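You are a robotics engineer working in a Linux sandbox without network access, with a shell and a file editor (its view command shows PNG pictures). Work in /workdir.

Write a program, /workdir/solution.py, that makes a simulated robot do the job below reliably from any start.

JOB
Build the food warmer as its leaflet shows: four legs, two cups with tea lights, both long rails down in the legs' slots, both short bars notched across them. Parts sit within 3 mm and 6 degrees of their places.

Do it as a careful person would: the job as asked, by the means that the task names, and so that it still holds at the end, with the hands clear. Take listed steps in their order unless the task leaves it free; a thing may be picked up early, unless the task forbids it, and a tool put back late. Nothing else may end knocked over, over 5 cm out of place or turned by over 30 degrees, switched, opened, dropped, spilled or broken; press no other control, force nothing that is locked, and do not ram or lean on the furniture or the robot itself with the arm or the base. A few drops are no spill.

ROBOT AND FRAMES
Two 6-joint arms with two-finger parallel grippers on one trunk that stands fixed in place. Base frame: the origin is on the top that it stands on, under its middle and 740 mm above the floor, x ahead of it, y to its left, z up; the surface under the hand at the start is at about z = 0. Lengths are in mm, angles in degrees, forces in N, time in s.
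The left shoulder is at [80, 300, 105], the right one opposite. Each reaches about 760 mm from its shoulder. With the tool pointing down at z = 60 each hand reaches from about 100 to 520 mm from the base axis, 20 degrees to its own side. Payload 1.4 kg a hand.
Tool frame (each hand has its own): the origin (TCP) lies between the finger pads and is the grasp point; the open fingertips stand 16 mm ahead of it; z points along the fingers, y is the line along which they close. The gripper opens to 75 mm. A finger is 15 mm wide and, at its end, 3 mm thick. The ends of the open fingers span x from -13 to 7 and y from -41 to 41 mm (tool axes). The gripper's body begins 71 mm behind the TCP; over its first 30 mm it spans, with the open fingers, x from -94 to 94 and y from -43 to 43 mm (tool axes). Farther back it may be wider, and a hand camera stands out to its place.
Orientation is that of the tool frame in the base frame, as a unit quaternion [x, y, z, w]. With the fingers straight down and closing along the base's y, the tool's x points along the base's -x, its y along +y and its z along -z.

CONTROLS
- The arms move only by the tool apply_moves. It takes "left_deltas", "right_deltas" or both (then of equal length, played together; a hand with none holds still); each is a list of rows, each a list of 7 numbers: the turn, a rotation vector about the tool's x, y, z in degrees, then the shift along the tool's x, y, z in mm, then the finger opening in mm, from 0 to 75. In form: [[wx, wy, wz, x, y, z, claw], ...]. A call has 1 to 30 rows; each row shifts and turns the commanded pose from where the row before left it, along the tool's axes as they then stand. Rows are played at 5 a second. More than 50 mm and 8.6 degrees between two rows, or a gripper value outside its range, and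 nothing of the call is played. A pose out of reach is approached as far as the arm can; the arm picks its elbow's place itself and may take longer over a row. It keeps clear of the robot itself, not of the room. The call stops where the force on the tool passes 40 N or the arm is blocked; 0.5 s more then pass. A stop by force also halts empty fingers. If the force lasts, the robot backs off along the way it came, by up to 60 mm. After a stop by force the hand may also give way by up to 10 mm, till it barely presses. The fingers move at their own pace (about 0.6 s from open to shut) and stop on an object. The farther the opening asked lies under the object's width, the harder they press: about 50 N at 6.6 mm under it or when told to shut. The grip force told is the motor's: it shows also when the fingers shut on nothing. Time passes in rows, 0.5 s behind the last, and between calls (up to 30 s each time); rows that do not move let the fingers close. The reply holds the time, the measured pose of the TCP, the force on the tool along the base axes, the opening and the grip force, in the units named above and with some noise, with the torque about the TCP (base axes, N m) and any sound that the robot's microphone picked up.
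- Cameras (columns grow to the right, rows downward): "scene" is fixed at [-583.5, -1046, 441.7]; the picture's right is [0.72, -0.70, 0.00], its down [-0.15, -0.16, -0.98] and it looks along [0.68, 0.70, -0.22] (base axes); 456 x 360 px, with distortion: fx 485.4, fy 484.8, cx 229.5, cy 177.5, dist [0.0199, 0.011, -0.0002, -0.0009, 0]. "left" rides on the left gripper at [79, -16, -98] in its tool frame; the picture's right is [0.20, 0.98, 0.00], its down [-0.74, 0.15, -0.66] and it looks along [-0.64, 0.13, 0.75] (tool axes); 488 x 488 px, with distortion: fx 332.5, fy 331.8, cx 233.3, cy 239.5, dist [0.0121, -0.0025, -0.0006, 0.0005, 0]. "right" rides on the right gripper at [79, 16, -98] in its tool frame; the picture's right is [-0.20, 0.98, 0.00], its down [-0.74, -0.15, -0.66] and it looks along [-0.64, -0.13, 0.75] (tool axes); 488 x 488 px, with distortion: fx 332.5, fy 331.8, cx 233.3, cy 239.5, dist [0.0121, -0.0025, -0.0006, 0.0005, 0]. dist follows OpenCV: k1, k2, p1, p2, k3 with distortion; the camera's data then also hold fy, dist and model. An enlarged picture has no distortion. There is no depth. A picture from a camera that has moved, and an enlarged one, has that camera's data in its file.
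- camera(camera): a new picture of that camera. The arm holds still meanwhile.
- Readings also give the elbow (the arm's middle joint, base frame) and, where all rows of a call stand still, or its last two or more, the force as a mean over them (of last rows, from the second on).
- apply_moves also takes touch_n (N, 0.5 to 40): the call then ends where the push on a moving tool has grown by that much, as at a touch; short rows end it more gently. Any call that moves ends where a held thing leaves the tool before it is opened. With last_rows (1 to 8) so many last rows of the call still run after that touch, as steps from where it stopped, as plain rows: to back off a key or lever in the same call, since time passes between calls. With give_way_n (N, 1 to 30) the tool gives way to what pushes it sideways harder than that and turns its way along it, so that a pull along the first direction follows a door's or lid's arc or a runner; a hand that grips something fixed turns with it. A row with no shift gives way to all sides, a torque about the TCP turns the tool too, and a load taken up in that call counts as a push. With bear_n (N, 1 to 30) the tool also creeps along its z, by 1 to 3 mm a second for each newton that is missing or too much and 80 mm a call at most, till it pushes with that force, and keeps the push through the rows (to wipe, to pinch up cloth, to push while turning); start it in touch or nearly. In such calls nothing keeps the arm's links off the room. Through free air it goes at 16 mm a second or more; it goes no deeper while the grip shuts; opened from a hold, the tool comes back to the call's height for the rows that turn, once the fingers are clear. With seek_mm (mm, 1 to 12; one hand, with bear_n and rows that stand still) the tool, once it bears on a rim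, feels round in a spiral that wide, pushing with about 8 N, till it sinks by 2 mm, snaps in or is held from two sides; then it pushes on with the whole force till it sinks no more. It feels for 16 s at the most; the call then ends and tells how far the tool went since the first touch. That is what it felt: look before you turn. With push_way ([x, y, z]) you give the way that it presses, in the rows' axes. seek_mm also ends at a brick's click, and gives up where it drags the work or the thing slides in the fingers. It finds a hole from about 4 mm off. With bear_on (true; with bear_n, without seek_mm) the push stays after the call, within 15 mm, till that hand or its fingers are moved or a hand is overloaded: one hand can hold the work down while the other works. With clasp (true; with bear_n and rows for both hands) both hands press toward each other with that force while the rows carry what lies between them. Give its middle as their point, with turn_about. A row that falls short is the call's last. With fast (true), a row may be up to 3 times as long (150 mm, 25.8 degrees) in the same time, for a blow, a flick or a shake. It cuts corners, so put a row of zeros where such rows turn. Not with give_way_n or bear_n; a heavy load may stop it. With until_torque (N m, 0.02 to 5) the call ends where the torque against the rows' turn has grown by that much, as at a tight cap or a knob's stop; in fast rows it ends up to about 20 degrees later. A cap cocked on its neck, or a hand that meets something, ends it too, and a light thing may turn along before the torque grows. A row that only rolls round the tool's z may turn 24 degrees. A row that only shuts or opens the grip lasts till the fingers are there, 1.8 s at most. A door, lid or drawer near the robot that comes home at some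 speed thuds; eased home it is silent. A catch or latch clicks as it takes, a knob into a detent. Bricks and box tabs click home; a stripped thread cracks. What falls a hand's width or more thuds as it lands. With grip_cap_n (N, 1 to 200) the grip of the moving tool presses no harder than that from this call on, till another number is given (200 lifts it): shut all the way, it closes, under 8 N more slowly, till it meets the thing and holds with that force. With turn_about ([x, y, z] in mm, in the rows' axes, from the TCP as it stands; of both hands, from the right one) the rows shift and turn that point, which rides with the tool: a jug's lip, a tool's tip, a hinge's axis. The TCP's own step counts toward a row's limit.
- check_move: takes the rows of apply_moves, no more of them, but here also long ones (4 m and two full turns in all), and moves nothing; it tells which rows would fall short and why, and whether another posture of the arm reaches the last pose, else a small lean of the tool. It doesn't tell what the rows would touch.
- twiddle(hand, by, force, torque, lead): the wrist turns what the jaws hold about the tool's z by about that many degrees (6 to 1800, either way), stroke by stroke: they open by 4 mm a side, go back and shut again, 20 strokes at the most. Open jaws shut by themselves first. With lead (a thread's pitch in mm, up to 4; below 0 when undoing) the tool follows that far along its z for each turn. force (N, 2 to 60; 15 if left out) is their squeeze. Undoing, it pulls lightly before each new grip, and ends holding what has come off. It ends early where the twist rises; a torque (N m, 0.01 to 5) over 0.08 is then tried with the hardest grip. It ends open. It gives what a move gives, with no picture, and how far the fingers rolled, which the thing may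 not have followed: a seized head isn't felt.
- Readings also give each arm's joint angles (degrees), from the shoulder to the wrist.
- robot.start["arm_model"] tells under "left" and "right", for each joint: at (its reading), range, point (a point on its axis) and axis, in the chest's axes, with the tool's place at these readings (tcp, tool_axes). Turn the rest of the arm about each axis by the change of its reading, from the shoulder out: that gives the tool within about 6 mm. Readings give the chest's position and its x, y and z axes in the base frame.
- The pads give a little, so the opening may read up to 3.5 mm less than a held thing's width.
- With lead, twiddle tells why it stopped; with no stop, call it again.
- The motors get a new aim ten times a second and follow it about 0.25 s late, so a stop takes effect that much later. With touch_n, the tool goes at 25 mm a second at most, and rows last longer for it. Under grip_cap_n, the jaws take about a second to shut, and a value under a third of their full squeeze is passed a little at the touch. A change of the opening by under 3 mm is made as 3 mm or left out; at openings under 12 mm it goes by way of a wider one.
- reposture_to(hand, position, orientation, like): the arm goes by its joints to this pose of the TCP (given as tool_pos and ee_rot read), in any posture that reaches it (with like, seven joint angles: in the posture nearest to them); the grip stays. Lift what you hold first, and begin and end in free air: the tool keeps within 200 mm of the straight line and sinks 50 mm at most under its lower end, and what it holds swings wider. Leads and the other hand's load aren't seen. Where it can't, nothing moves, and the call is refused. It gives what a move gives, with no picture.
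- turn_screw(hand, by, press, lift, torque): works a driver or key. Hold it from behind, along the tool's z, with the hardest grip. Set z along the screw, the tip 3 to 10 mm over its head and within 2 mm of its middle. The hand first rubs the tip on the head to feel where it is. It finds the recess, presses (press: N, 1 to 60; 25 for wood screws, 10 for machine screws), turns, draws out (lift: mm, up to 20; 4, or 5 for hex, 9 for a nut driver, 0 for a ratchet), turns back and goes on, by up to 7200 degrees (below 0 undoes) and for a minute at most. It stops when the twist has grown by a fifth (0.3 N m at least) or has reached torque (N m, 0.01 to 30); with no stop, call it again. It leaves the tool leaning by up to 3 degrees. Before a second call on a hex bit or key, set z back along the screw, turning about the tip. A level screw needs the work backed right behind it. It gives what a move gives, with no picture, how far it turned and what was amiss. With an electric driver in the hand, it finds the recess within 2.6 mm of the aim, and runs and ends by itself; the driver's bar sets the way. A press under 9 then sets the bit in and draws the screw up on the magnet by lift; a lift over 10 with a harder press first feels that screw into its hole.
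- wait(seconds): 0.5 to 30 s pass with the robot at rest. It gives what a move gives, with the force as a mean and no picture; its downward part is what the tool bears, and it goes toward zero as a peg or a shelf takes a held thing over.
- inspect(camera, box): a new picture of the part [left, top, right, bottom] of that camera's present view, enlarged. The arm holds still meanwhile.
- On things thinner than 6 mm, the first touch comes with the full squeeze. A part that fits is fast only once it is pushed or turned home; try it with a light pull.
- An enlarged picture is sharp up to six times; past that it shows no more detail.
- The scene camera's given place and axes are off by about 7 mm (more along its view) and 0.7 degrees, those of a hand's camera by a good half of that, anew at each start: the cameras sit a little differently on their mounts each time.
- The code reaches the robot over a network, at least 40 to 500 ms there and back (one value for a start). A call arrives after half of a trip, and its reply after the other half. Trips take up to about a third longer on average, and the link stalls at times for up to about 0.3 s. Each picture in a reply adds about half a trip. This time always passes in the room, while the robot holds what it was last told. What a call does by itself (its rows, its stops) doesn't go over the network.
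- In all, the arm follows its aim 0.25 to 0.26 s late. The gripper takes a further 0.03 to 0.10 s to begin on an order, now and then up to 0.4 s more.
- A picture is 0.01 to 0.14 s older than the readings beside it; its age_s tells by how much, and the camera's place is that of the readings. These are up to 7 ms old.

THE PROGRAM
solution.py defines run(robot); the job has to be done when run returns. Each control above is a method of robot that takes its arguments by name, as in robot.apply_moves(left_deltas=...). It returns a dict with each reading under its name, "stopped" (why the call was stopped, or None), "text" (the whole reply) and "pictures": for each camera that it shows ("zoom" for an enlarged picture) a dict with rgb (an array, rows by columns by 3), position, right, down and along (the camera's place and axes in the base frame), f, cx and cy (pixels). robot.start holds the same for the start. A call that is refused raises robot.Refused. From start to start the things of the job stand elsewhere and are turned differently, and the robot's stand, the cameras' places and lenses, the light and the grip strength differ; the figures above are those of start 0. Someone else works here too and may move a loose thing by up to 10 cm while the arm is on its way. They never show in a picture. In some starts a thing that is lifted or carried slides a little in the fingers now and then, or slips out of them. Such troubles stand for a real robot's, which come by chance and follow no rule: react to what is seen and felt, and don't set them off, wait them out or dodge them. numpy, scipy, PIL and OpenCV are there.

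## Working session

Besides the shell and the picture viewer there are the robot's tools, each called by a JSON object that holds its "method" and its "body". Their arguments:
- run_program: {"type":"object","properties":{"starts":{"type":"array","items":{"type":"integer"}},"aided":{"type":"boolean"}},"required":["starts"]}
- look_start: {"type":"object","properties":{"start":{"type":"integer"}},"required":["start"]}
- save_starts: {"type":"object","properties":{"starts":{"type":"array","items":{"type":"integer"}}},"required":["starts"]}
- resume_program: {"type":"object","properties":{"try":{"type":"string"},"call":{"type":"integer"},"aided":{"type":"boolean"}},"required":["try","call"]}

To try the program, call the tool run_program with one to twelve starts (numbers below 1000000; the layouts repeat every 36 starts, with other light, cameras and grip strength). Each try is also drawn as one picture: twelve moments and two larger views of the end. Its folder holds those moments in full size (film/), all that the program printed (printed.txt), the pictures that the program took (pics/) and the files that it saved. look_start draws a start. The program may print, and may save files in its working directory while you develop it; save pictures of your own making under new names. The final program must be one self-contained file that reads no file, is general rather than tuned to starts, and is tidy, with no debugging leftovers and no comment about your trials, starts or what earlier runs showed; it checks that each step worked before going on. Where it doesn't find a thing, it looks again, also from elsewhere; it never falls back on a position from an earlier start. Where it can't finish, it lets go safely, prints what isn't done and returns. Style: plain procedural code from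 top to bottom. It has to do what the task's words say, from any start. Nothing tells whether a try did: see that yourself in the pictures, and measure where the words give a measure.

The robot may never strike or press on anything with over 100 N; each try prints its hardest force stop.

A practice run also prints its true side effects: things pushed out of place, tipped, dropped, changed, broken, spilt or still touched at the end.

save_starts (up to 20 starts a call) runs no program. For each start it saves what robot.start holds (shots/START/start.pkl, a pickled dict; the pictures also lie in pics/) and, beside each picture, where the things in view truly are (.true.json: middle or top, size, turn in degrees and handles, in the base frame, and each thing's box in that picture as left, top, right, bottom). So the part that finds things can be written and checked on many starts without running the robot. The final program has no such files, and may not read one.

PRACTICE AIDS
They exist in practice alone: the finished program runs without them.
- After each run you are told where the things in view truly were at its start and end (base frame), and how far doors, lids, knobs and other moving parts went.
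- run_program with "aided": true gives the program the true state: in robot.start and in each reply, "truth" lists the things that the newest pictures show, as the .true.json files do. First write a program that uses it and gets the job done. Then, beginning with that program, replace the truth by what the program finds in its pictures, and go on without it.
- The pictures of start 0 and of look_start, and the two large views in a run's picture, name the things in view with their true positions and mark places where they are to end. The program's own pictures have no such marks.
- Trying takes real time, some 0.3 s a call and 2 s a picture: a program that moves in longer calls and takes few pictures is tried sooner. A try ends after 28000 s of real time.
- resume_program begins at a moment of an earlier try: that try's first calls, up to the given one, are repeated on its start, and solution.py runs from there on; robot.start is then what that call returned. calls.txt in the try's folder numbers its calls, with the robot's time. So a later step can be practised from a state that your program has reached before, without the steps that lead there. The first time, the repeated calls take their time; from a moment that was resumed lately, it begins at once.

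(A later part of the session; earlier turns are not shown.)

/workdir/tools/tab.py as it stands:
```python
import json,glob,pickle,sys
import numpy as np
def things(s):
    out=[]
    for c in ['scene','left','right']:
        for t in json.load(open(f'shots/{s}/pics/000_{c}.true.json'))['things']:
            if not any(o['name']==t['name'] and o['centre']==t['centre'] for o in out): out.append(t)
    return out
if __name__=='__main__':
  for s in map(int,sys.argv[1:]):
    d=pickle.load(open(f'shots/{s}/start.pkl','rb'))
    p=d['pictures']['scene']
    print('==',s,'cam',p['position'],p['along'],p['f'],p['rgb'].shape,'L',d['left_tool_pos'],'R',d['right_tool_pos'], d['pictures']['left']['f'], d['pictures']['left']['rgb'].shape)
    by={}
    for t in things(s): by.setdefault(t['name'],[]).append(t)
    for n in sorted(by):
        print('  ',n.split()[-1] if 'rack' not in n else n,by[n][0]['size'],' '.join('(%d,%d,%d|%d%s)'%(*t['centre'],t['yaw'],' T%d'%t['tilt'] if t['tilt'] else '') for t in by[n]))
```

```bash
cd /workdir; cat src/c_fit.py src/d_arm.py
```

```text
# ---------------------------------------------------------------- fitting a shape to pictures

def make_view(picture, hand):
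    """A picture without distortion, with the gripper that hides part of it."""
    rgb, focal, centre = picture["rgb"], picture["f"], np.array([picture["cx"], picture["cy"]])
    if "dist" in picture:
        lens = np.array([[focal, 0, centre[0]], [0, picture["fy"], centre[1]], [0, 0, 1]])
        ideal = np.array([[focal, 0, centre[0]], [0, focal, centre[1]], [0, 0, 1]])
        maps = cv2.initUndistortRectifyMap(lens, np.array(picture["dist"]), None, ideal, rgb.shape[1::-1], cv2.CV_32FC1)
        rgb = cv2.remap(rgb, *maps, cv2.INTER_CUBIC, borderMode=cv2.BORDER_REPLICATE)
    joints = state["joints"][hand] + state["play"][hand]
    return locate_view(dict(rgb=rgb, focal=focal, centre=centre, hand=hand, joints=joints, opening=state["opening"][hand]))


def smooth(view):
    return cv2.GaussianBlur(view["rgb"].astype(np.float32) + 12, (0, 0), 0.7)


def locate_view(view):
    """Gives a view its place by the arm's latest calibration."""
    tool = true_pose(view["hand"], view["joints"])
    view.update(tool=tool, pose=tool @ state["mount"][view["hand"]], gripper=placed(finger_shape(view["opening"])[1], tool))
    return view


def pixels(view, points):
    local = (points - view["pose"][:3, 3]) @ view["pose"][:3, :3]
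    return local[..., :2] / np.maximum(local[..., 2:], 1) * view["focal"] + view["centre"]


def in_sight(view, points, blockers, border=4):
    """Which points lie in the picture with no blocker in front of them."""
    uv, eye = pixels(view, points), view["pose"][:3, 3]
    free = ((points - eye) @ view["pose"][:3, 2] > 20) & (uv > border).all(1)
    free &= (uv < np.array(view["rgb"].shape[1::-1]) - 1 - border).all(1)
    free[free] = ~hidden(points[free], eye, blockers, 0.8)
    return free


def edge_points(view, shape, pose, blockers, spacing, border=4):
    """Points on the visible edges of a shape, in its own frame, and the edges' directions there."""
    edges, solids = shape
    eye = at(inv(pose), view["pose"][:3, 3])
    length = norm(pixels(view, at(pose, edges[:, :3])) - pixels(view, at(pose, edges[:, 3:6])), axis=1)
    count = np.clip(length / spacing + np.arange(len(edges)) * 0.618 % 1, 0, 150).astype(int)
    rows = np.repeat(edges, count, 0)
    share = (np.arange(len(rows)) - np.repeat(np.cumsum(count) - count, count) + 0.5) / np.repeat(count, count)
    along = rows[:, 3:6] - rows[:, :3]
    points = rows[:, :3] + along * share[:, None]
    across = unit(np.cross(along, points - eye))
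    facing = (across * rows[:, 7:]).sum(1)
    points += across * np.where(facing < 0, -rows[:, 6], rows[:, 6])[:, None]
    keep = in_sight(view, at(pose, points), blockers, border) & ((np.abs(facing) > 0.7) | ~rows[:, 7:].any(1))
    keep[keep] = ~hidden(points[keep], eye, solids, -0.15)
    return points[keep], unit(along[keep])


def edge_geometry(view, points, along, pose):
    """Where edge points lie in the picture, their normals there, and how far a twist moves them that way."""
    uv = pixels(view, at(pose, points))
    normals = unit(pixels(view, at(pose, points + 0.1 * along)) - uv)[:, ::-1] * (-1, 1)
    in_camera = inv(view["pose"]) @ pose
    local = at(in_camera, points)
    slope = np.c_[normals, -(normals * local[:, :2]).sum(1) / local[:, 2]] * view["focal"] / local[:, 2:]
    slope = slope @ in_camera[:3, :3]
    return uv, normals, np.c_[slope, np.radians(np.cross(points, slope))]


def edges_across(view, uv, normals, reach):
    """The offsets and strengths of the picture's edges along each normal."""
    steps = np.arange(-reach - 1, reach + 1.01, 0.5)
    colours = 0
    for aside in (-1.5, 0, 1.5):
        spots = (uv + aside * normals[:, ::-1] * (1, -1))[:, None] + steps[:, None] * normals[:, None]
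        colours += cv2.remap(view["image"], spots.astype(np.float32), None, cv2.INTER_CUBIC,
                             borderMode=cv2.BORDER_REPLICATE) / 3
    change = (colours[:, 2:] - colours[:, :-2]) / colours[:, 1:-1]
    contrast = np.sqrt(change.mean(2) ** 2 + 9 * change.var(2))
    linear = contrast * colours.mean(2)[:, 1:-1] ** 2
    before, here, after = linear[:, :-2], linear[:, 1:-1], linear[:, 2:]
    peak, contrast = (here > before) & (here >= after), contrast[:, 1:-1]
    offsets = steps[2:-2] + 0.25 * (before - after) / np.minimum(before - 2 * here + after, -1e-9) * peak
    return offsets, peak * contrast ** 2 / (contrast ** 2 + 0.03 ** 2) * np.minimum(contrast / 0.15 + 0.4, 1)


def edge_maps(view, spread):
    """For each of twelve directions, how much of an edge there is within so many pixels."""
    maps = view["maps"]
    if not maps:
        logs = np.log(view["image"])
        logs = logs + 2 * (logs - logs.mean(2, keepdims=True))
        dx, dy = cv2.Sobel(logs, cv2.CV_32F, 1, 0) / 8, cv2.Sobel(logs, cv2.CV_32F, 0, 1) / 8
        cos, sin = (cv2.GaussianBlur(m.mean(2), (0, 0), 1) for m in (dx * dx - dy * dy, 2 * dx * dy))
        size = np.hypot(cos, sin) + 1e-9
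        strength = size / (size + 0.025 ** 2) * np.minimum(1.3 * size / cv2.dilate(size, np.ones((5, 5))), 1)
        match = (np.maximum(cos * np.cos(a) + sin * np.sin(a), 0) / size for a in np.arange(12) * np.pi / 6)
        maps[0] = [(255 * strength * np.square(m * m)).astype(np.uint8) for m in match]
    if spread not in maps:
        disc = cv2.getStructuringElement(cv2.MORPH_ELLIPSE, (2 * spread + 1,) * 2)
        wide = [cv2.GaussianBlur(cv2.dilate(m, disc), (0, 0), 0.5 + spread / 2) for m in maps[0]]
        maps[spread] = np.pad(wide, ((0, 0), (1, 1), (1, 1)), constant_values=38)
    return maps[spread]


def search(view, shape, guess, covariance, blockers, keep):
    """The few poses within the given doubt at which the shape's edges best meet the picture's."""
    random = np.random.default_rng(0)
    points, along = edge_points(view, shape, guess, blockers, 5, -10)
    if len(points) < 8:
        return [guess]
    chosen = random.permutation(len(points))[:160]
    points = points[chosen]
    uv, normals, _ = edge_geometry(view, points, along[chosen], guess)
    direction = np.round(np.arctan2(normals[:, 1], normals[:, 0]) * 12 / np.pi).astype(int) % 12
    variances, axes = np.linalg.eigh(covariance)
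    scale = (axes * np.sqrt(variances.clip(0))).T

    def project(trials):
        return pixels(view, at(guess @ twist(trials @ scale), points))

    def score(trials, spread):
        maps = edge_maps(view, spread)
        spots = np.rint(project(trials) + 1).astype(int).clip(0, np.array(maps.shape[:0:-1]) - 1)
        return maps[direction, spots[..., 1], spots[..., 0]].mean(1) / 255 - 0.004 * (trials ** 2).sum(1)

    motion = (project(0.01 * np.eye(6)) - uv).reshape(6, -1) / 0.01
    metric = motion @ motion.T / len(points)
    trials = random.normal(size=(2500, 6)) * np.linspace(0, 2, 2500)[:, None] ** 0.4
    for spread in [s for s in (12, 6, 3, 1) if s < max(0.6 * np.sqrt(np.trace(metric)), 2)]:
        stride = np.linalg.cholesky(inv(metric / (0.6 * spread) ** 2 + 4 * np.eye(6))).T
        trials = trials[np.argsort(-score(trials, spread))[:30]]
        for size in (1, 1, 1, 0.5, 0.5):
            near = trials[:, None] + size * random.normal(size=(30, 24, 6)) @ stride
            near[:, 0] = trials
            scores = score(near.reshape(-1, 6), spread).reshape(30, -1)
            trials = near[np.arange(30), scores.argmax(1)]
    best = []
    for trial in trials[np.argsort(-scores.max(1))]:
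        if all((trial - other) @ metric @ (trial - other) > 4 for other in best):
            best.append(trial)
    return [guess @ twist(trial @ scale) for trial in best[:keep]]


def refine(views, shape, pose, guess, covariance, blockers, widths=(3, 1.5, 1, 0.7)):
    """Draws a pose onto the pictures' edges. Gives it with its covariance and the share of edges found."""
    prior = inv(covariance + 1e-6 * np.eye(6))
    for width in widths:
        found = []
        for view, solids in zip(views, blockers):
            points, along = edge_points(view, shape, pose, solids, 4)
            if len(points) > 2:
                uv, normals, slopes = edge_geometry(view, points, along, pose)
                found.append((slopes, *edges_across(view, uv, normals, int(3 * width + 1))))
        if not found:
            return guess, covariance, 0.0
        slopes, offsets, strengths = (np.concatenate(column) for column in zip(*found))
        step, off_guess = np.zeros(6), untwist(inv(guess) @ pose)
        for _ in range(6):
            votes = strengths * np.exp(-0.5 * ((offsets - (slopes @ step)[:, None]) / width) ** 2)
            weight = 1 / (votes.sum(1) + 0.25) / (2 * width) ** 2
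            information = slopes.T @ (slopes * (weight * votes.sum(1))[:, None]) + prior
            step = np.linalg.solve(information, slopes.T @ (weight * (votes * offsets).sum(1)) - prior @ off_guess)
        pose = pose @ twist(step)
    return pose, inv(information), votes.max(1).sum() / (len(votes) + 10)


def fit(views, shape, guesses, covariance, others=()):
    """The best pose of a shape near one of the guesses, its covariance, and the share of its edges that were found."""
    views = [dict(view, image=smooth(view), maps={}) for view in views]
    blockers = [view["gripper"] + list(others) for view in views]
    results = [refine(views, shape, start, guess, covariance, blockers) + (guess,)
               for guess in guesses for start in search(views[0], shape, guess, covariance, blockers[0], 1 + 4 // len(guesses))]
    best = max(results, key=lambda result: result[2])
    dbg.fitted(views, shape, best[:3], blockers, best[3])  #DBG
    return best[:3]


# ---------------------------------------------------------------- readings and calibration

BACKLASH = np.array([0.16, 0.03, 0.03, 0.07, 0.1, 0.1])
ARM_DOUBT = [4, 4, 2, 0.6, 0.6, 0.01] + [1.5] * 6 + [0.7] * 3 + [0.2] * 3


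def note(reply):
    """Keeps the readings of a reply."""
    for hand in SIDE:
        pose = shift(*reply[hand + "_tool_pos"])
        pose[:3, :3] = Rotation.from_quat(reply[hand + "_ee_rot"]).as_matrix()
        joints = inverse(hand, pose)
        play_left = state["play"][hand] - joints + state["joints"].get(hand, joints)
        state["joints"][hand], state["play"][hand] = joints, play_left.clip(-BACKLASH, BACKLASH)
        state["opening"][hand] = reply[hand + "_opening"]
    state["reply"] = reply
    dbg.noted(reply)  #DBG
    return reply


def arm_errors(hand, errors=None):
    """How an arm's foot, joints and tool lie off their readings, out of the vector of all that is calibrated."""
    errors = state["errors"] if errors is None else errors
    foot, offsets, tool = np.split(errors[:18] if hand == "left" else errors[18:36], 3)
    origin = shift(60, 300 * SIDE[hand], 0)
    return origin @ twist(foot) @ inv(origin), offsets, twist(tool)


def true_pose(hand, joints=None, errors=None):
    """Where the tool truly is at these readings, or now."""
    foot, offsets, tool = arm_errors(hand, errors)
    joints = state["joints"][hand] + state["play"][hand] if joints is None else joints
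    return foot @ forward(hand, joints + offsets) @ tool


def readings_for(hand, pose):
    """What the joints read when the tool truly is at this pose."""
    foot, offsets, tool = arm_errors(hand)
    return inverse(hand, inv(foot) @ pose @ inv(tool)) - offsets


def base_pose(errors=None):
    x, y, yaw = (state["errors"] if errors is None else errors)[36:]
    return shift(x, y, 0) @ turn(2, yaw)


def begin(robot):
    state.clear()
    state.update(robot=robot, joints={}, opening={}, mount={}, errors=np.zeros(39), parts=[], held={},
                 play={hand: np.zeros(6) for hand in SIDE}, doubts=np.diag(np.square(ARM_DOUBT * 2 + [1000, 1000, 100])))
    note(robot.start)
    state.update(aim=dict(state["joints"]), claw={hand: 75.0 for hand in SIDE})
    for hand in SIDE:
        picture = robot.start["pictures"][hand]
        camera = shift(*picture["position"])
        camera[:3, :3] = Rotation.from_matrix(np.c_[picture["right"], picture["down"], picture["along"]]).as_matrix()
        state["mount"][hand] = inv(true_pose(hand)) @ camera


def photo(hand):
    return make_view(state["robot"].camera(camera=hand)["pictures"][hand], hand)


def close_up(view, points, margin=12):
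    """An enlarged picture of the part of a view that holds these points."""
    size = view["rgb"].shape[0]
    uv = pixels(view, np.asarray(points, float)).clip(0, size)
    half = np.clip(np.ptp(uv, axis=0).max() / 2 + margin, size / 10, size / 2 - 1)
    middle = ((uv.min(0) + uv.max(0)) / 2).clip(half + 0.5, size - half - 0.5)
    reply = state["robot"].inspect(camera=view["hand"], box=np.r_[middle - half, middle + half].round(1).tolist())
    return make_view(reply["pictures"]["zoom"], view["hand"])


def calibrate_mount(hand, views):
    """Finds where a hand's camera sits from how it sees the fingers against the brightest backgrounds."""
    views = sorted(views, key=lambda view: -np.percentile(view["rgb"][150:300], 35))[:5]
    tool, mount = views[0]["tool"], state["mount"][hand]
    views = [dict(view, pose=tool @ mount, gripper=[]) for view in views]
    seen, _, share = fit(views, finger_shape(views[0]["opening"]), [tool], doubt((3, 3, 5, 0.3, 0.4, 0.3), mount))
    if share > 0.4:
        state["mount"][hand] = inv(seen) @ tool @ mount


def base_sighting(view, errors):
    return inv(true_pose(view["hand"], view["joints"], errors) @ state["mount"][view["hand"]]) @ base_pose(errors)


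def sighting_model(view, errors):
    """Where the base should be in the camera's frame, and how that changes with each calibrated number."""
    expected = base_sighting(view, errors)
    changed = np.array([base_sighting(view, errors + 0.01 * row) for row in np.eye(39)])
    return expected, untwist(inv(expected) @ changed).T / 0.01


def play_doubt(view, pose):
    """What the play in the joints leaves open about a thing at this pose."""
    return doubt((0.6, 0.6, 0.6, 0.2, 0.2, 0.2), inv(pose) @ view["tool"])


def base_doubt(view):
    slopes = sighting_model(view, state["errors"])[1]
    return slopes @ state["doubts"] @ slopes.T + play_doubt(view, base_pose())


def learn_from_base(view, seen, covariance):
    """One step of an iterated Kalman filter for the arm's errors and the base's place."""
    measured, noise = inv(view["pose"]) @ seen, 4 * covariance + play_doubt(view, seen)
    before = errors = state["errors"]
    for _ in range(3):
        expected, slopes = sighting_model(view, errors)
        gain = state["doubts"] @ slopes.T @ inv(slopes @ state["doubts"] @ slopes.T + noise)
        errors = before + gain @ (untwist(inv(expected) @ measured) + slopes @ (errors - before))
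    state.update(errors=errors, doubts=state["doubts"] - gain @ slopes @ state["doubts"])


# ---------------------------------------------------------------- moving

def between(hand, start, end, stride):
    """Joint angles from start to end, in rows of at most that length."""
    poses = forward(hand, np.linspace(start, end, 11))
    steps = untwist(inv(poses[:-1]) @ poses[1:])
    count = max(norm(steps[:, :3], axis=1).max() / stride, norm(steps[:, 3:], axis=1).max() / min(stride / 4, 8)) * 10
    return list(np.linspace(start, end, int(count) + 2)[1:])


def play(hand, path, claw=None, rest=0, stride=40, **options):
    """Leads an arm's aim through a list of joint angles and then rests for some rows."""
    claw = state["claw"][hand] if claw is None else float(np.clip(claw, 0, 75))
    aims = [state["aim"][hand]]
    for joints in path:
        aims += between(hand, aims[-1], joints, stride)
    aims += aims[-1:] * rest
    poses = forward(hand, np.array(aims))
    rows = [[*step[3:], *step[:3], claw] for step in untwist(inv(poses[:-1]) @ poses[1:]).tolist()]
    state["claw"][hand] = claw
    for first in range(0, len(rows), 30):
        state["aim"][hand] = aims[min(first + 30, len(rows))]
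        reply = note(state["robot"].apply_moves(**{hand + "_deltas": rows[first:first + 30]}, **options))
        if reply["stopped"]:
            dbg.say("STOP", reply["stopped"])  #DBG
            state["aim"][hand] = state["joints"][hand]
            return False
    return True
```

```bash
cd /workdir; cat src/e_room.py src/f_find.py src/g_plan.py
```

```text
# ---------------------------------------------------------------- keeping clear

SIZE = dict(base=(112, 80, 13, 0), cup=(0, 0, 20, 23.5), light=(0, 0, 22, 19), leg=(9, 9, 88, 0),
            rail=(112, 3, 24, 0), bar=(80, 3, 24, 0))
BODY_BALLS = 37


def block(pose, half_x, half_y, height, radius=0):
    """An obstacle that stands on a pose: a box, grown sideways by a radius."""
    return inv(pose @ shift(0, 0, height / 2)), np.array([half_x, half_y, height / 2]), radius


def part_block(kind, pose):
    return block(pose, *SIZE[kind])


def distance(points, obstacle):
    frame, half, radius = obstacle
    x, y, z = np.moveaxis(np.maximum(np.abs(at(frame, points)) - half, 0), -1, 0)
    return np.hypot(np.maximum(np.hypot(x, y) - radius, 0), z)


def hand_balls(hand, opening):
    """Balls (x, y, z, radius) that fill the fingers, the gripper and its camera, in the tool frame."""
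    balls = [(x, y, -71, 10) for x in np.linspace(-86, 0, 6) for y in np.linspace(-34, 34, 5)]
    balls += [(-44, 0, z, 32) for z in (-100, -130, -160)] + [(x, -8 * SIDE[hand], -118, 12) for x in (10, 30, 50)]
    balls.append((86, -16 * SIDE[hand], -112, 26))
    for z, back, radius in ((14.5, -13, 1.5), (9, -18, 2), (3, -23, 2.7), (-4, -29, 3.5), (-12, -35, 4.7), (-22, -46, 6.5),
                            (-34, -60, 9), (-50, -94, 11.5)):
        for x in np.linspace(back + radius, 7.5 - radius, 6):
            balls += [(x, s * (opening / 2 + radius), z, radius) for s in (1, -1)]
    return np.array(balls)


def part_balls(kind, pose):
    half_x, half_y, height, radius = SIZE[kind]
    flat = rim(radius - 8, 0, 8)[:, :2] if radius else [(x, 0) for x in np.linspace(half_y - half_x, half_x - half_y, half_x // 4)]
    size = 8 if radius else half_y
    points = [(x, y, z) for x, y in flat for z in np.linspace(size, height - size, height // 10)]
    return np.c_[at(pose, points), np.full(len(points), size)]


def arm_balls(hand, joints):
    """Balls along an arm's links, from the middle of the upper arm to the wrist, for each row of joint angles."""
    elbow, wrist, root, _ = links(hand, joints)
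    points = np.concatenate([at(elbow, [(0, 0, -150), (0, 0, -100), (0, 0, -50), (0, 0, 0)]),
                             at(elbow, [(x, 0, 60) for x in (50, 100, 150, 200, 245)]),
                             at(root, [(-40, 0, 30), (0, 0, 0), (0, 0, 55)])], -2)
    return points, np.full(points.shape[-2], 42)


def clearance(hand, joints, balls, obstacles):
    """For each row of joint readings: how far arm and balls stay from the obstacles, and how low each ball gets."""
    foot, offsets, _ = arm_errors(hand)
    arm, sizes = arm_balls(hand, joints + offsets)
    points = np.concatenate([at(true_pose(hand, joints), balls[:, :3]), at(foot, arm)], 1)
    sizes = np.r_[balls[:, 3], sizes]
    gaps = np.full(len(joints), 100.0)
    middle = points[:, :len(balls)].mean(1)
    reach = (norm(points[0, :len(balls)] - middle[0], axis=1) + balls[:, 3]).max()
    for obstacle in obstacles:
        gaps = np.minimum(gaps, (distance(points[:, len(balls):], obstacle) - sizes[len(balls):]).min(1))
        near = distance(middle, obstacle) < reach + 30
        gaps[near] = np.minimum(gaps[near], (distance(points[near], obstacle) - sizes).min(1))
    return gaps, (points[..., 2] - sizes)[:, :len(balls)]


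def raised(hand, joints, heights):
    """The joint angles with the tool higher by each of these heights, leaning outward where the wrist needs it."""
    poses = shift(0, 0, np.asarray(heights, float)) @ forward(hand, joints)
    for _ in range(5):
        angles = inverse(hand, poses)
        lean = 0.45 * np.maximum(angles[:, 3] - max(HIGHEST[3] - 3, joints[3]), 0)
        poses[:, :3, :3] = (turn(2, angles[:, 0]) @ turn(1, -lean) @ turn(2, -angles[:, 0]) @ poses)[:, :3, :3]
    return inverse(hand, poses).clip(np.maximum(LOWEST, [-140, -88, -62, -88, -88, -118]), HIGHEST)


# ---------------------------------------------------------------- finding things

UNSEEN, WOOD, SEAM, DARK, GREY, WHITE, RED, COPPER, BRASS = range(9)
GRID, GRID_SHAPE = np.array([[0, 2, -100], [2, 0, -580], [0, 0, 1.0]]), (385, 700)
HALF_TURN = turn(2, np.array([0, 180]))
FLAT = list(HALF_TURN @ shift(0, 12, 3) @ turn(0, 90))
LYING = [half @ shift(-44, 0, 9) @ turn(1, 90) @ turn(2, roll) for half in HALF_TURN for roll in (0, 90)]

# The ways a thing may rest: its colours, the heights at which they show, the half length and width of that
# patch, how far it may lean, and the poses that look alike from above.
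RESTS = dict(
    base=[((DARK, GREY), (13,), 112, 80, 0.1, [np.eye(4)])],
    cup=[((RED,), (4, 16), 21, 21, 1, [np.eye(4), shift(0, 0, 20) @ turn(0, 180)])],
    light=[((WHITE,), (22,), 17, 17, 1, [np.eye(4)])],
    leg=[((BRASS,), (36, 56, 76), 9, 9, 1, list(shift(0, 0, 7) @ turn(2, np.arange(0, 180, 30)))),
         ((BRASS,), (12,), 44, 9, 3, LYING)],
    rail=[((GREY, WHITE), (27,), 112, 4, 1.5, [shift(0, 0, 4)]), ((GREY, WHITE), (6,), 112, 12, 10, FLAT)],
    bar=[((COPPER,), (14, 26), 80, 4, 1.5, [shift(0, 0, 4)]), ((COPPER,), (6,), 80, 12, 10, FLAT)])


def colour_labels(view):
    """Names the colour of each pixel, judged against the wood of the table."""
    logs = np.log(smooth(view))
    red, blue, light = logs[..., 0] - logs[..., 1], logs[..., 2] - logs[..., 1], logs.mean(2)
    wood = (np.abs(red + blue / 2 - 0.02) < 0.1) & (np.abs(blue + 0.31) < 0.13)
    if wood.sum() < 2000:
        return np.zeros(wood.shape, np.uint8)
    blue = blue - np.median(blue[wood])
    red = red - np.median(red[wood]) + blue / 2
    share = cv2.blur(wood.astype(np.float32), (91, 91))
    light = light - (cv2.blur(light * wood, (91, 91)) + 0.02 * np.median(light[wood])) / (share + 0.02)
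    rough = cv2.morphologyEx(cv2.blur(light, (3, 3)), cv2.MORPH_GRADIENT, np.ones((5, 5))) > 0.13
    labels = np.select([(red > 0.3) & (blue > -0.07), (red > 0.14) & (blue <= -0.07), blue < -0.24,
                        (blue > 0.15) & (light < -0.45), (blue > 0.15) & (light > 0.3), blue > 0.15, rough],
                       [RED, COPPER, BRASS, DARK, WHITE, GREY, SEAM], WOOD).astype(np.uint8)
    v, u = np.indices(labels.shape)
    rays = unit(np.dstack([u - view["centre"][0], v - view["centre"][1], np.full(u.shape, view["focal"])]))
    labels[rays @ view["pose"][2, :3] > -0.5] = UNSEEN
    shoulder, elbow = (60, 300 * SIDE[view["hand"]], 0), links(view["hand"], view["joints"])[0]
    arm = [rim(48, 0, 12) + shoulder, rim(55, 150, 12) + shoulder, at(elbow, rim(45, -100, 12))]
    for corners in [corners for corners, _ in view["gripper"]] + [np.r_[arm[0], arm[1]], np.r_[arm[1], arm[2]]]:
        corners = corners[at(inv(view["pose"]), corners)[:, 2] > 5]
        if len(corners) > 2:
            outline = cv2.convexHull(pixels(view, corners).clip(-9000, 9000).astype(np.int32))
            cv2.fillConvexPoly(labels, outline, UNSEEN)
            cv2.polylines(labels, [outline], True, UNSEEN, 9)
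    return labels


def from_above(views, colours, heights):
    """A map of the table: in what share of the views each spot has these colours at these heights."""
    hits, looks = np.zeros(GRID_SHAPE, np.float32), np.zeros(GRID_SHAPE, np.float32)
    for view, z in itertools.product(views, heights):
        if "labels" not in view:
            view["labels"] = colour_labels(view)
        lens = np.array([[view["focal"], 0, view["centre"][0]], [0, view["focal"], view["centre"][1]], [0, 0, 1]])
        to_picture = lens @ (inv(view["pose"]) @ shift(0, 0, z))[:3, [0, 1, 3]] @ GRID
        labels = cv2.warpPerspective(view["labels"], to_picture, GRID_SHAPE[::-1], flags=cv2.WARP_INVERSE_MAP)
        hits += np.isin(np.arange(9), colours)[labels]
        looks += labels != UNSEEN
    return hits / (looks + 0.1)


def cell(point):
    return (inv(GRID) @ (point[0], point[1], 1))[:2].astype(int)


def patches(evidence, half_length, half_width):
    """The places and turns at which a patch of this size stands out from what lies around it, with their scores."""
    reach = int(np.hypot(half_length, half_width)) // 2 + 8
    x, y = np.indices((2 * reach + 1,) * 2) * 2.0 - 2 * reach
    best, best_yaw = np.full(GRID_SHAPE, -1, np.float32), np.zeros(GRID_SHAPE)
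    for yaw in np.arange(0, 180, 360 / half_length) if half_length > half_width else [0]:
        cos, sin = np.cos(np.radians(yaw)), np.sin(np.radians(yaw))
        outside = np.maximum(np.abs(x * cos + y * sin) - half_length, np.abs(y * cos - x * sin) - half_width)
        inner, ring = outside < 0, (outside > 5) & (outside < 13)
        score = cv2.filter2D(evidence, -1, inner / inner.sum() - 1.3 * ring / ring.sum())
        best_yaw[score > best] = yaw
        best = np.maximum(best, score)
    found = []
    while best[:-15].max() > 0.2 and len(found) < 8:
        row, column = np.unravel_index(best[:-15].argmax(), GRID_SHAPE)
        pose = shift(*(GRID @ (column, row, 1))[:2], 0) @ turn(2, best_yaw[row, column])
        found.append((best[row, column], pose))
        ends = at(pose, [(half_length - half_width, 0, 0), (half_width - half_length, 0, 0)])
        cv2.line(best, cell(ends[0]), cell(ends[1]), -1, 2 * half_width + 8)
    return found


def middle(kind, pose):
    return at(pose, (0, 0, SIZE[kind][2] / 2))


def best_views(views, kind, pose):
    """The views that show a good deal of a thing, the best first."""
    counts = [len(edge_points(view, SHAPES[kind], pose, view["gripper"], 4)[0]) for view in views]
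    return [views[i] for i in np.argsort(counts)[::-1] if counts[i] > max(15, max(counts) / 4)]


def find(kind, views, count, known):
    """The poses of up to so many things of a kind that these views show, apart from the known parts."""
    candidates = [(score, patch, rest) for rest in RESTS[kind] for score, patch in patches(from_above(views, *rest[:2]), *rest[2:4])]
    taken = [part_block(kind, part["pose"]) for part in known if part["kind"] == kind]
    found = []
    for score, patch, (_, _, half_length, half_width, lean, poses) in sorted(candidates, key=lambda c: -c[0]):
        guesses = patch @ np.array(poses)
        if len(found) == count or any(distance(middle(kind, guesses[0]), other) < 14 for other in taken):
            continue
        yaw = 2.5 if half_length > half_width else 12 if kind == "leg" else 0.1
        covariance = doubt((5, 4, 4, lean, min(lean, 2), yaw), inv(guesses[0]) @ patch)
        shown = best_views(views, kind, guesses[0])[:3]
        fits = [fit([view], SHAPES[kind], guesses, covariance) for view in shown]
        dbg.say("candidate", kind, half_width, score, patch[:2, 3], [round(f[2], 2) for f in fits])  #DBG
        if fits and np.mean(sorted(share for _, _, share in fits)[-2:]) > 0.4:
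            found.append(max(fits, key=lambda result: result[2])[0])
            taken.append(part_block(kind, found[-1]))
    return found


def leaflet_blocks(views):
    """Leaflets as obstacles. Each leans back from a long front edge, where the wood ends."""
    paper = [np.roll(from_above(views, (DARK, GREY, WHITE), (z,)), -round(z * 0.35), 0) for z in (0, 60)]
    wood = cv2.dilate(np.roll(from_above(views, (WOOD, SEAM), (0,)), 6, 0), np.ones((13, 1)))
    band = paper[0] * paper[1] * wood
    band[:cell((400, 0))[1]] = 0
    edges = []
    for score, edge_pose in patches(band, 210, 12):
        if score > 0.4 and all(norm(edge_pose[:2, 3] - other[:2, 3]) > 380 for other in edges):
            edges.append(edge_pose @ turn(2, -90))
    return [leaflet_block(edge_pose @ shift(-12, 0, 0)) for edge_pose in edges]


def leaflet_block(edge_pose):
    return block(edge_pose @ turn(1, 35) @ shift(10, 0, 0), 10, 215, 330)


# ---------------------------------------------------------------- planning

# The leaflet's order, with each part's place on the base.
PLACES = ([("cup", shift(x, 0, 13)) for x in (40, -40)] + [("light", shift(x, 0, 15.7)) for x in (40, -40)]
          + [("leg", shift(x, y, 13)) for x, y in np.multiply(CORNERS, (90, 56))]
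          + [("rail", shift(0, y, 83)) for y in (56, -56)] + [("bar", shift(x, 0, 83) @ turn(2, 90)) for x in (42, -42)])
# How far above its place a part meets the rim that it has to pass.
ENTRY = dict(cup=6.1, light=17.3, leg=22, rail=14, bar=24)
PAD = np.array([-2, 0, 9])
SYMMETRY = {kind: turn(2, np.arange(0, 360, 15)) if SIZE[kind][3] else HALF_TURN for kind in ENTRY}


def grasp(frame, tilt):
    """The tool's pose with its pads at a frame, closing along the frame's y and tilted about it from straight down."""
    return frame @ turn(1, -tilt) @ TOOL_DOWN @ shift(*-PAD)


def tip_grasp(frame, tilt):
    """The same, but with the lowest corner of the fingertips level with the frame."""
    tool = grasp(np.eye(4), tilt)
    return frame @ shift(0, 0, -at(tool, [(7, 0, 16), (-13, 0, 16), (-35, 0, -12)])[:, 2].min()) @ tool


def grasps_of(kind):
    """The ways to hold a part: the tool's pose in its frame, the width between the fingers, and what speaks against it."""
    found = []
    if kind in ("cup", "light"):
        for tilt in range(-21, 50, 7):
            found.append((tip_grasp(shift(0, 0, 8 if kind == "cup" else 11), tilt), 2 * SIZE[kind][3], abs(tilt - 12) / 30))
    if kind == "leg":
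        for z, yaw, tilt in itertools.product((56, 68), (0, 90), range(-20, 70, 8)):
            found.append((grasp(shift(0, 0, z) @ turn(2, yaw), tilt), 18, abs(tilt - 14) / 30 + (z > 60)))
    if kind in ("rail", "bar"):
        for x, tilt in itertools.product((-62, -24, -12, 0, 12, 24, 62), range(-35, 60, 7)):
            found.append((tip_grasp(shift(x, 0, 11), tilt), 6, abs(tilt - 12) / 30 + abs(x + 24) / 30 + 2 * (abs(x) > 30)))
    return [np.array(column) for column in zip(*found)]


GRASPS = {kind: grasps_of(kind) for kind in ENTRY}


def obstacles(hand, apart_from=None):
    """All that an arm has to keep clear of."""
    base, other = base_pose(), OTHER[hand]
    blocks = [block(np.eye(4), 0, 0, 60, 48), block(turn(1, -14), 0, 0, 700, 30), block(shift(740, 0, 0), 50, 900, 900)]
    blocks += [block(shift(60, 300 * side, 0), 0, 0, 150, 42) for side in (1, -1)]
    blocks += [block(shift(*point - (0, 0, 40)), 0, 0, 80, 45) for point in arm_balls(other, state["joints"][other])[0]]
    blocks += [block(true_pose(other) @ shift(0, 0, -170), 95, 55, 186), part_block("base", base)]
    blocks += [block(base @ shift(x, y, 0), 14, 14, 35) for x, y in np.multiply(CORNERS, (90, 56))]
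    blocks += [part_block(part["kind"], pose_of(part)) for part in state["parts"] if part is not apart_from]
    return blocks + state["fixtures"]


def pose_of(part):
    return base_pose() @ part["on_base"] if "on_base" in part else part["pose"]


def reach_costs(hand, kind, pose, spare, blocks):
    """For each grasp of a part at this pose: what speaks against the best turn of it, and that tool pose."""
    poses, widths, _ = GRASPS[kind]
    tools = pose @ SYMMETRY[kind][:, None] @ poses
    joints = readings_for(hand, tools.reshape(-1, 4, 4))
    above = readings_for(hand, shift(0, 0, ENTRY[kind] + 8) @ tools.reshape(-1, 4, 4))
    room = np.minimum(joint_room(joints), joint_room(above))
    costs = np.where(room > 2, (10 / room.clip(1)) ** 2 / 4 + (joints[:, 4] / 50) ** 2 + (joints[:, 5] / 110) ** 2, np.inf)
    for width in set(widths):
        chosen = (room > 2) & (np.tile(widths, len(tools)) == width)
        if chosen.any():
            gaps, lows = clearance(hand, joints[chosen], hand_balls(hand, min(width + spare, 75)), blocks)
            body = lows[:, :BODY_BALLS].min(1)
            gaps = np.minimum(gaps, np.minimum(body - 6, lows.min(1) + 4))
            costs[chosen] += np.where(gaps > 2, 20 / gaps.clip(1) + (40 - body).clip(0) / 8, np.inf)
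    costs = costs.reshape(len(tools), -1)
    return costs.min(0), tools[costs.argmin(0), np.arange(len(poses))]
```

```bash
cd /workdir; cat exp/s1.py; cat exp/common.py; cat tools/dbg.py tools/build.py; ls tools exp
```

```text
import pickle
MIRROR = np.array([-1, 1, 1, 1, -1, -1])
NEAR,FAR=(-36, 8, 81, -24, -108),(-12, -18, 76, -36, -108)
SURVEY=[(a,*FAR) for a in (-25,5,35,65,95)]+[(a,*NEAR) for a in (125,90,55,20,-15,-48)]
def run(robot):
    begin(robot); out=[]; truth=list(robot.start['truth'])
    for h in SIDE:
        m=MIRROR if h=='right' else 1
        play(h,list(raised(h,state['aim'][h],np.arange(20,max(290-true_pose(h)[2,3],21),30))))
        q=np.array((60,*NEAR),float)*m; play(h,[q]); T=forward(h,q)
        try: note(robot.reposture_to(hand=h,position=T[:3,3].tolist(),orientation=Rotation.from_matrix(T[:3,:3]).as_quat().tolist()))
        except robot.Refused as e: print('refused',e)
    for h in SIDE:
        m=MIRROR if h=='right' else 1
        for i,q in enumerate(SURVEY):
            play(h,[np.array(q,float)*m],rest=1); v=photo(h); out.append(dbg.pack(v))
            truth+=[t for t in robot.truth if not any(o['name']==t['name'] and norm(np.subtract(o['centre'],t['centre']))<3 for o in truth)]
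            if i in(3,7): out.append(dbg.pack(close_up(v,at(v['tool'],[(7,45,16),(7,-45,16),(7,55,-40),(7,-55,-40)]))))
        play(h,[np.array((60,*NEAR),float)*m])
    pickle.dump(dict(views=out,truth=truth,mount=state['mount'],start={k:v for k,v in robot.start.items() if k!='pictures'}),open('survey.pkl','wb'))
DRAG = np.array([0.6, 1.7, 1.1, 1.3, 0.7, 0.9])
def tool_at(p,yaw=0,tilt=0,lean=0): return shift(*p)@turn(2,yaw)@turn(1,-tilt)@turn(0,lean)@TOOL_DOWN
def look_pose(hand,target,dist,yaw,tilt,lean=0):
    R=tool_at((0,0,0),yaw,tilt,lean); return shift(*(np.array(target)-at(R@state['mount'][hand],dist*unit(np.array([0,-0.35,1])))))@R
def goto(hand,T,claw=None,stride=40,rest=1):
    return play(hand,between(hand,state['aim'][hand],readings_for(hand,T),stride),claw,rest)
def err(hand,T):
    P=true_pose(hand); return np.r_[P[:3,3]-T[:3,3],untwist(P@inv(T))[3:]]
def settle(hand,T,tol=1.0,tries=8,point=(0,0,0),ang=1.0):
    goal=readings_for(hand,T)
    for i in range(tries):
        q=state['joints'][hand]; e=goal-q-state['play'][hand]; P=true_pose(hand); d=at(P,point)-at(T,point)
        if norm(d)<tol and norm(err(hand,T)[3:])<ang: break
        lever=norm(at(forward(hand,q+np.eye(6)),[point])[:,0]-at(forward(hand,q),point),axis=1)
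        lag=state['aim'][hand]-q; s=np.sign(e); need=(np.abs(e)*lever>tol*0.4)|(np.abs(e)>ang*0.5)
        new=np.where(need,s*np.maximum(lag*s,0.6*DRAG)+0.8*e,lag*0.9)
        play(hand,[q+new])
    dbg.say('settle',i,err(hand,T),'lag',state['aim'][hand]-state['joints'][hand])
def straight(hand,A,B,stride,claw=None,rest=0,**kw):
    n=int(np.ceil(norm(A[:3,3]-B[:3,3])/stride)); d=untwist(inv(A)@B)
    Q=np.array([readings_for(hand,A@twist(d*k/n)) for k in range(n+1)]); lag=state['aim'][hand]-Q[0]
    m=Q[-1]-Q[0]; lag2=np.where(np.abs(m)>0.5,np.sign(m)*DRAG*0.8,lag)
    return play(hand,list(Q[1:]+lag2),claw,rest,**kw)
def truth(name):
    out=[]
    for t in state['truth0']:
        if t['name'].endswith(name): out.append(shift(t['centre'][0],t['centre'][1],t['centre'][2]-t['size'][2]/2)@turn(2,t['yaw']))
    return out
def start(robot,hands=('left',)):
    begin(robot); state['truth0']=robot.start['truth']
    B=truth('base')[0]; state['errors'][36:]=B[0,3],B[1,3],yaw_of(B); state['doubts'][36:,36:]=np.diag([25,25,4.])
    for h in hands:
        T=tool_at((300,300*SIDE[h],170),0,8); r=robot.reposture_to(hand=h,position=T[:3,3].tolist(),orientation=Rotation.from_matrix(T[:3,:3]).as_quat().tolist()); note(r); state['aim'][h]=inverse(h,T)
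        v=photo(h); z=close_up(v,at(v['tool'],[(7,45,16),(7,-45,16),(7,55,-40),(7,-55,-40)])); calibrate_mount(h,[v,z])
        az=np.degrees(np.arctan2(B[1,3]-300*SIDE[h],B[0,3]-60))
        for yaw,tilt,lean,dist in ((0,15,0,290),(60,25,0,270),(-60,25,0,270),(0,40,0,300),(25,20,25,280),(-25,20,-25,280),(0,5,0,230)):
            T=look_pose(h,B[:3,3]+[0,0,15],dist,0,0); R=turn(2,az)@turn(1,-tilt)@turn(0,lean)@turn(2,yaw)@TOOL_DOWN
            T=shift(*(B[:3,3]+[0,0,15]-at(R@state['mount'][h],dist*unit(np.array([0,-0.35,1])))))@R
            room=joint_room(readings_for(h,T)); dbg.say('view',T[:3,3],room)
            if room<2: continue
            goto(h,T,rest=2); v=photo(h); seen,cov,share=fit([v],'base',base_pose(),base_doubt(v))
            if share>0.4: learn_from_base(v,seen,cov)
            dbg.say('errors',state['errors'][:18] if h=='left' else state['errors'][18:36],state['errors'][36:])
    dbg.say('sd',np.sqrt(np.diag(state['doubts'])))
def ends(kind,pose): return at(pose,np.concatenate([s[0] for s in SHAPES[kind][1]]))
import numpy as np, cv2, pickle, os, time
np.set_printoptions(precision=2,suppress=True,linewidth=170)
G={}; LOG=[]; N=[0]; T0=time.time(); CALLS=[0]; SAVE=[True]
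def attach(g): G.clear(); G['g']=g
def say(*a):
    s=' '.join(('%.2f'%x if isinstance(x,(float,np.floating)) else str(x)) for x in a)
    if SAVE[0]:
        with open('dbg.txt','a') as f: f.write('[%3d %4.0fs] %s\n'%(CALLS[0],time.time()-T0,s))
    else: print(s)
def noted(r):
    st=G['g']['state']
    if 'aim' in st:
        LOG.append(dict(call=CALLS[0],aim={k:np.array(v) for k,v in st['aim'].items()},q=dict(st['joints']),r={k:v for k,v in r.items() if k not in('pictures','arm_model','truth')}))
def overlay(v,shape,pose,bl,im=None,col=(0,255,0),step=5):
    g=G['g']
    if im is None: im=v['rgb'][:,:,::-1].copy()
    P,D=g['edge_points'](v,shape,pose,bl,step)
    for u in g['pixels'](v,g['at'](pose,P)): cv2.circle(im,(int(u[0]*16),int(u[1]*16)),8,col,-1,cv2.LINE_AA,4)
    return im
def fitted(views,shape,res,blockers,guess):
    g=G['g']; N[0]+=1; kind=([k for k,s in g['SHAPES'].items() if s is shape]+['warmer' if len(shape[0])>100 else 'fingers'])[0]
    say('fit',N[0],kind,'share',res[2],'off',g['untwist'](np.linalg.inv(guess)@res[0]),'sd',np.sqrt(np.diag(res[1])))
    if not SAVE[0]: return
    os.makedirs('fits',exist_ok=True)
    for i,(v,b) in enumerate(zip(views,blockers)):
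        im=overlay(v,shape,res[0],b); cv2.putText(im,'%d %s %.2f'%(N[0],kind,res[2]),(4,482),0,0.5,(0,255,255),1)
        cv2.imwrite('fits/%03d_%d_%s.jpg'%(N[0],i,kind),im,[1,88])
    pickle.dump(dict(views=[pack(v) for v in views],kind=kind,shape=shape,res=res,blockers=blockers,guess=guess),open('fits/%03d.pkl'%N[0],'wb'))
def pack(v):
    d={k:x for k,x in v.items() if k not in('image','maps','rgb','labels')}; d['png']=cv2.imencode('.png',v['rgb'])[1]; return d
def unpack(d):
    v=dict(d); v['rgb']=cv2.imdecode(d['png'],1); return v
class Wrap:
    def __init__(s,r): s.r=r; s.start=r.start; s.Refused=r.Refused; s.truth=r.start.get('truth')
    def __getattr__(s,k):
        f=getattr(s.r,k)
        def call(**kw):
            CALLS[0]+=1; r=f(**kw)
            if 'truth' in r and r.get('pictures'): s.truth=r['truth']
            return r
        return call
def save(): pickle.dump(LOG,open('log.pkl','wb'))
import sys,glob,re
final='final' in sys.argv
src=''.join(open(f).read() for f in sorted(glob.glob('/workdir/src/[a-z]_*.py')))
if final:
    src=''.join(l for l in src.splitlines(True) if '#DBG' not in l)
    open('/workdir/solution.py','w').write(src)
else:
    lib=src+"\nimport sys; sys.path.insert(0,'/workdir/tools')\nimport dbg; dbg.attach(globals())\n"
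    open('/workdir/tools/lib.py','w').write(lib)
    exp=open(sys.argv[1]).read() if len(sys.argv)>1 else ''
    open('/workdir/solution.py','w').write(lib+exp+"""
_run=run
def run(robot):
    try: _run(dbg.Wrap(robot))
    finally: dbg.save()
""")
exp:
common.py
cur.py
e1b.py
e2.py
e3.py
s1.py

tools:
__pycache__
build.py
cal1.py
cal2.py
dbg.py
dev.py
eng.py
fing.py
fric.py
fric2.py
geo1.py
geo2.py
geo3.py
kin.py
layouts.py
lib.py
mont.py
pl.py
surv.py
surv2.py
surv3.py
sv.py
sv1.py
sv2.py
sv3.py
sv4.py
sv5.py
tab.py
```

```bash
cd /workdir; cat tools/sv.py tools/sv1.py tools/sv4.py tools/pl.py; cat exp/e2.py
```

```text
import sys,glob,pickle,time,os; sys.path.insert(0,'/workdir/tools'); os.chdir('/workdir')
from lib import *
from layouts import kind as kind_of
from mont import mont
dbg.SAVE[0]=False; QUIET=[True]
_say=dbg.say; dbg.say=lambda *a: None if QUIET[0] else _say(*a)
FILES=sorted(glob.glob('runs/*/survey.pkl'))
def tpose(t):
    P=shift(*t['centre'])@turn(2,t['yaw'])
    if t['tilt']>45: P=P@turn(0,t['tilt'])
    return P@shift(0,0,-t['size'][2]/2)
def load(f):
    d=pickle.load(open(f,'rb')); state.clear()
    state.update(joints={}, opening={}, mount=dict(d['mount']), errors=np.zeros(39), parts=[], held={}, play={hand: np.zeros(6) for hand in SIDE}, doubts=np.diag(np.square(ARM_DOUBT * 2 + [1000, 1000, 100])))
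    V=[dbg.unpack(v) for v in d['views']]
    return d,V
def truths(d,k): return [tpose(t) for t in d['truth'] if kind_of(t)==k]
def loadc(f):
    d,V=load(f); state.update(pickle.load(open(f.replace('survey','cal'),'rb'))); V=[locate_view(v) for v in V if v['focal']<350]
    return d,V
from sv import *
for f in FILES:
    d,V=load(f); t0=time.time(); res=[]
    for h in SIDE:
        vs=[v for v in V if v['hand']==h]; vs=[v for v in vs if v['focal']<350]; m0=state['mount'][h]
        ok=calibrate_mount(h,vs[6:9]); m1=state['mount'][h]; state['mount'][h]=m0; ok2=calibrate_mount(h,vs[3:6]+vs[9:]); res.append('%s %s %.1f'%(ok,ok2,norm((m1-state['mount'][h])[:3,3])))
    V=[v for v in V if v['focal']<350]
    B=truths(d,'base')[0]; state['errors'][36:]=B[0,3],B[1,3],yaw_of(B); state['doubts'][36:,36:]=np.diag([25,25,4.])
    def seen(v): locate_view(v); return len(edge_points(v,SHAPES['base'],base_pose(),v['gripper'],4)[0])
    for v in sorted(V,key=seen,reverse=True):
        n=seen(v)
        if n<100: continue
        P,cov,share=fit([v],'base',base_pose(),base_doubt(v)); v['maps']={}
        off=untwist(inv(base_pose())@P); res.append('%s%d:%.2f/%.0f'%(v['hand'][0],n,share,norm(off[:3])))
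        if share>0.4: learn_from_base(v,P,cov)
    print(f[5:18],*res,'%.1fs'%(time.time()-t0))
    pickle.dump({k:state[k] for k in('mount','errors','doubts')},open(f.replace('survey','cal'),'wb'))
from sv import *
import lib
COUNT=dict(cup=2,light=2,leg=4,rail=2,bar=2)
for f in FILES:
    if len(sys.argv)>1 and not any('start'+a+'/' in f for a in sys.argv[1:]): continue
    d,V=loadc(f); t0=time.time(); print(f[5:18]); C=[]
    dbg.say=lambda *a: C.append(a) if a[0]=='candidate' else None
    for k,n in COUNT.items():
        C.clear(); F=find(k,V,n,[]); T=truths(d,k); out=[]
        for P in F:
            Q=min(T,key=lambda Q:norm(middle(k,Q)-middle(k,P))); e=middle(k,P)-middle(k,Q); dy=(yaw_of(P)-yaw_of(Q)+90)%180-90
            out.append('(%.0f,%.0f,%.0f|%s t%.0f)'%(*e,'%.0f'%dy if k not in('cup','light') else '',tilt_of(P)))
        print('  ',k,'' if len(F)==n else 'MISSING',*out,'|',' '.join('%d:%.2f%s'%(c[2],c[3],[float(x) for x in c[5]]) for c in C))
    L=find_leaflet(V); paper, wood = from_above(V, (DARK, GREY, WHITE), (0,)), from_above(V, (WOOD, SEAM), (0,))
    print('   leaflet',[(round(float(s),2),P[:2,3],round(yaw_of(P))) for s,P in patches(paper * np.roll(wood, 5, 0), 210, 5)[:3]],[inv(b[0])[:3,3] for b in L],[T[:2,3] for T in truths(d,'leaflet')],'%.0fs'%(time.time()-t0))
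from sv import *
from tab import things
MIRROR = np.array([-1, 1, 1, 1, -1, -1]); PARK=np.array((60,-36, 8, 81, -24, -108.))
LEAF={2:(583,-215),4:(583,-15),5:(583,-215),9:(583,-215),11:(583,-115),15:(583,-215),20:(583,-115),21:(583,-215),22:(533,35),24:(583,-215),26:(583,-215),30:(583,-115),31:(533,-165),32:(583,85),34:(583,-215)}
EXTRA={6:[(191,199)],32:[(501,375)]}
def setup(s):
    T=things(s); state.clear()
    class R: start=pickle.load(open('shots/%d/start.pkl'%s,'rb'))
    begin(R); state['joints']=dict(left=PARK,right=PARK*MIRROR); state['aim']=dict(state['joints'])
    B=[tpose(t) for t in T if kind_of(t)=='base'][0]; state['errors'][36:]=B[0,3],B[1,3],yaw_of(B)
    state['parts']=[dict(kind=kind_of(t),pose=tpose(t)) for t in T if kind_of(t) in ENTRY]+[dict(kind='cup',pose=shift(*p,0)) for p in EXTRA.get(s,[])]
    L=[t['centre'][:2] for t in T if kind_of(t)=='leaflet']; L=L[0] if L else LEAF[s]
    lo=min(at(p['pose'],[(SIZE[p['kind']][0]*a,0,0) for a in(1,-1)])[:,1].min() for p in state['parts'])-65
    state['fixtures']=[leaflet_block(shift(L[0]-96,L[1],0)),block(shift(500,lo-300,0),170,300,215),block(shift(300,lo-300,0),100,300,80)]+[block(p['pose']@shift(0,0,-8),24,24,28) for p in state['parts'] if p['kind']=='leg']
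if __name__=='__main__':
  for s in (map(int,sys.argv[1:]) if len(sys.argv)>1 else range(36)):
    setup(s); out=[]; t0=time.time(); todo=list(PLACES)
    while todo:
        k=todo[0][0]; best=(np.inf,); info=[]
        for part in [p for p in state['parts'] if p['kind']==k and 'on_base' not in p]:
            for h in SIDE:
                bl=obstacles(h,part); c0,t0_=reach_costs(h,k,part['pose'],20,bl); info.append('%s%.0f'%(h[0],c0.min()))
                for i,(kk,pl) in enumerate(todo):
                    if kk!=k: continue
                    c1,t1=reach_costs(h,k,base_pose()@pl,10,bl); c=c0+c1+GRASPS[k][2]; g=c.argmin(); info.append('>%.0f'%c1.min())
                    if c[g]<best[0]: best=(c[g],part,h,i,g)
        left=[p for p in state['parts'] if p['kind']==k and 'on_base' not in p]
        if not left: todo.pop(0); out.append('-'); continue
        if best[0]==np.inf: out.append('%s:NONE[%s]'%(k,''.join(info))); left[0]['on_base']=todo.pop(0)[1]; continue
        c,part,h,i,g=best; part['on_base']=todo.pop(i)[1]; out.append('%s%s%.0f'%(k[:2],h[0].upper(),c))
    print(s,*out)
def measure(h,kind,H,spot,others=()):
    v=photo(h); L=v['tool']@H; z=close_up(v,ends(kind,L)); z2=close_up(v,at(spot,[(16,16,0),(-16,-16,0),(16,-16,-20),(-16,16,0)]).tolist()+[L[:3,3]],20)
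    B0=state.get('local',base_pose())
    L,cov,share=fit([z,z2,v],kind,L,doubt((1.5,.7,1.5,1,2,1),inv(H)),placed(SHAPES['base'][1],B0)); H=inv(v['tool'])@L
    B,cov,share=fit([v,z2,z],'base',B0,play_doubt(v,B0)*2+doubt((1,1,.1,.1,.1,.5)),placed(SHAPES[kind][1],L)+list(others)); state['local']=B
    return H,B
def run(robot):
    h='left'; start(robot)
    legs=truth('leg'); L=min(legs,key=lambda T:T[0,3]); others=[s for T in legs if T is not L for s in placed(SHAPES['leg'][1],T)]
    G=shift(0,0,62)@turn(1,-10)@TOOL_DOWN   # tool in leg
    T=shift(0,0,75)@L@G
    goto(h,shift(0,0,30)@T@turn(1,-6),50); goto(h,T,rest=2)
    v=photo(h); z=close_up(v,ends('leg',L))
    L,cov,share=fit([z,v],'leg',L,doubt((4,4,1,.7,.7,2))+play_doubt(v,L),others+placed([box((-14,-14,0),(14,14,20))],L))
    settle(h,shift(0,0,40)@L@G,2); straight(h,shift(0,0,40)@L@G,L@G,8,rest=1); settle(h,L@G,1)
    play(h,[],0,5)
    A=true_pose(h); straight(h,A,shift(0,0,100)@A,6,rest=2)
    H=inv(G)
    T=tool_at((330,90,170),-40,10); goto(h,T,rest=2); foot=(true_pose(h)@H)[:3,3]
    R=look_pose('right',foot,200,50,68); print(R[:3,3],joint_room(inverse('right',R)))
    goto('right',tool_at((250,-150,170),30,30)); goto('right',R,rest=2)
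    v=photo('right'); z=close_up(v,[foot],45)
    goto('right',tool_at((250,-150,170),30,30)); goto('right',tool_at((300,-300,170),0,10))
    S=shift(-90,-56,13); dbg.say('socket',(base_pose()@S)[:3,3])
    goto(h,shift(0,0,70)@base_pose()@S@G); goto(h,shift(0,0,34)@base_pose()@S@G,stride=10)
    for off in ((0,0),(0,0),(1.5,0),(0,1.5),(-2.5,0),(0,-2.5),(4,0)):
        B=state.get('local',base_pose()); settle(h,B@S@shift(0,0,32)@inv(H),1,point=H[:3,3])
        H,B=measure(h,'leg',H,B@S@shift(0,0,22)); dbg.say('OFF',off,'in tool',untwist(G@H))
        P=B@S@shift(*off,0); settle(h,P@shift(0,0,30)@inv(H),.6,point=H[:3,3])
        dbg.say('foot',untwist(inv(B@S)@true_pose(h)@H))
        for z0,z1 in ((30,24),(24,18),(18,10),(10,0),(0,-4)):
            straight(h,P@shift(0,0,z0)@inv(H),P@shift(0,0,z1)@inv(H),3) if z0==30 else straight2(h,P@shift(0,0,z0)@inv(H),P@shift(0,0,z1)@inv(H),3)
            dbg.say('  foot',z1,untwist(inv(B@S)@true_pose(h)@H),state['reply']['left_wrist_force'],state['aim'][h]-state['joints'][h])
            if (inv(B@S)@true_pose(h)@H)[2,3]>z1+8: break
        H2,B2=measure(h,'leg',H,B@S@shift(0,0,22)); dbg.say('  seen',untwist(inv(B2@S)@true_pose(h)@H2),'slip',untwist(inv(H)@H2))
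        A=true_pose(h); state['aim'][h]=state['joints'][h]; straight(h,A,shift(0,0,38-(A@H)[2,3]+13)@A,4)
def straight2(hand,A,B,stride):
    n=int(np.ceil(norm(A[:3,3]-B[:3,3])/stride)); d=untwist(inv(A)@B)
    Q=np.array([readings_for(hand,A@twist(d*k/n)) for k in range(n+1)]); return play(hand,list(Q[1:]-Q[0]+state['aim'][hand]))
```

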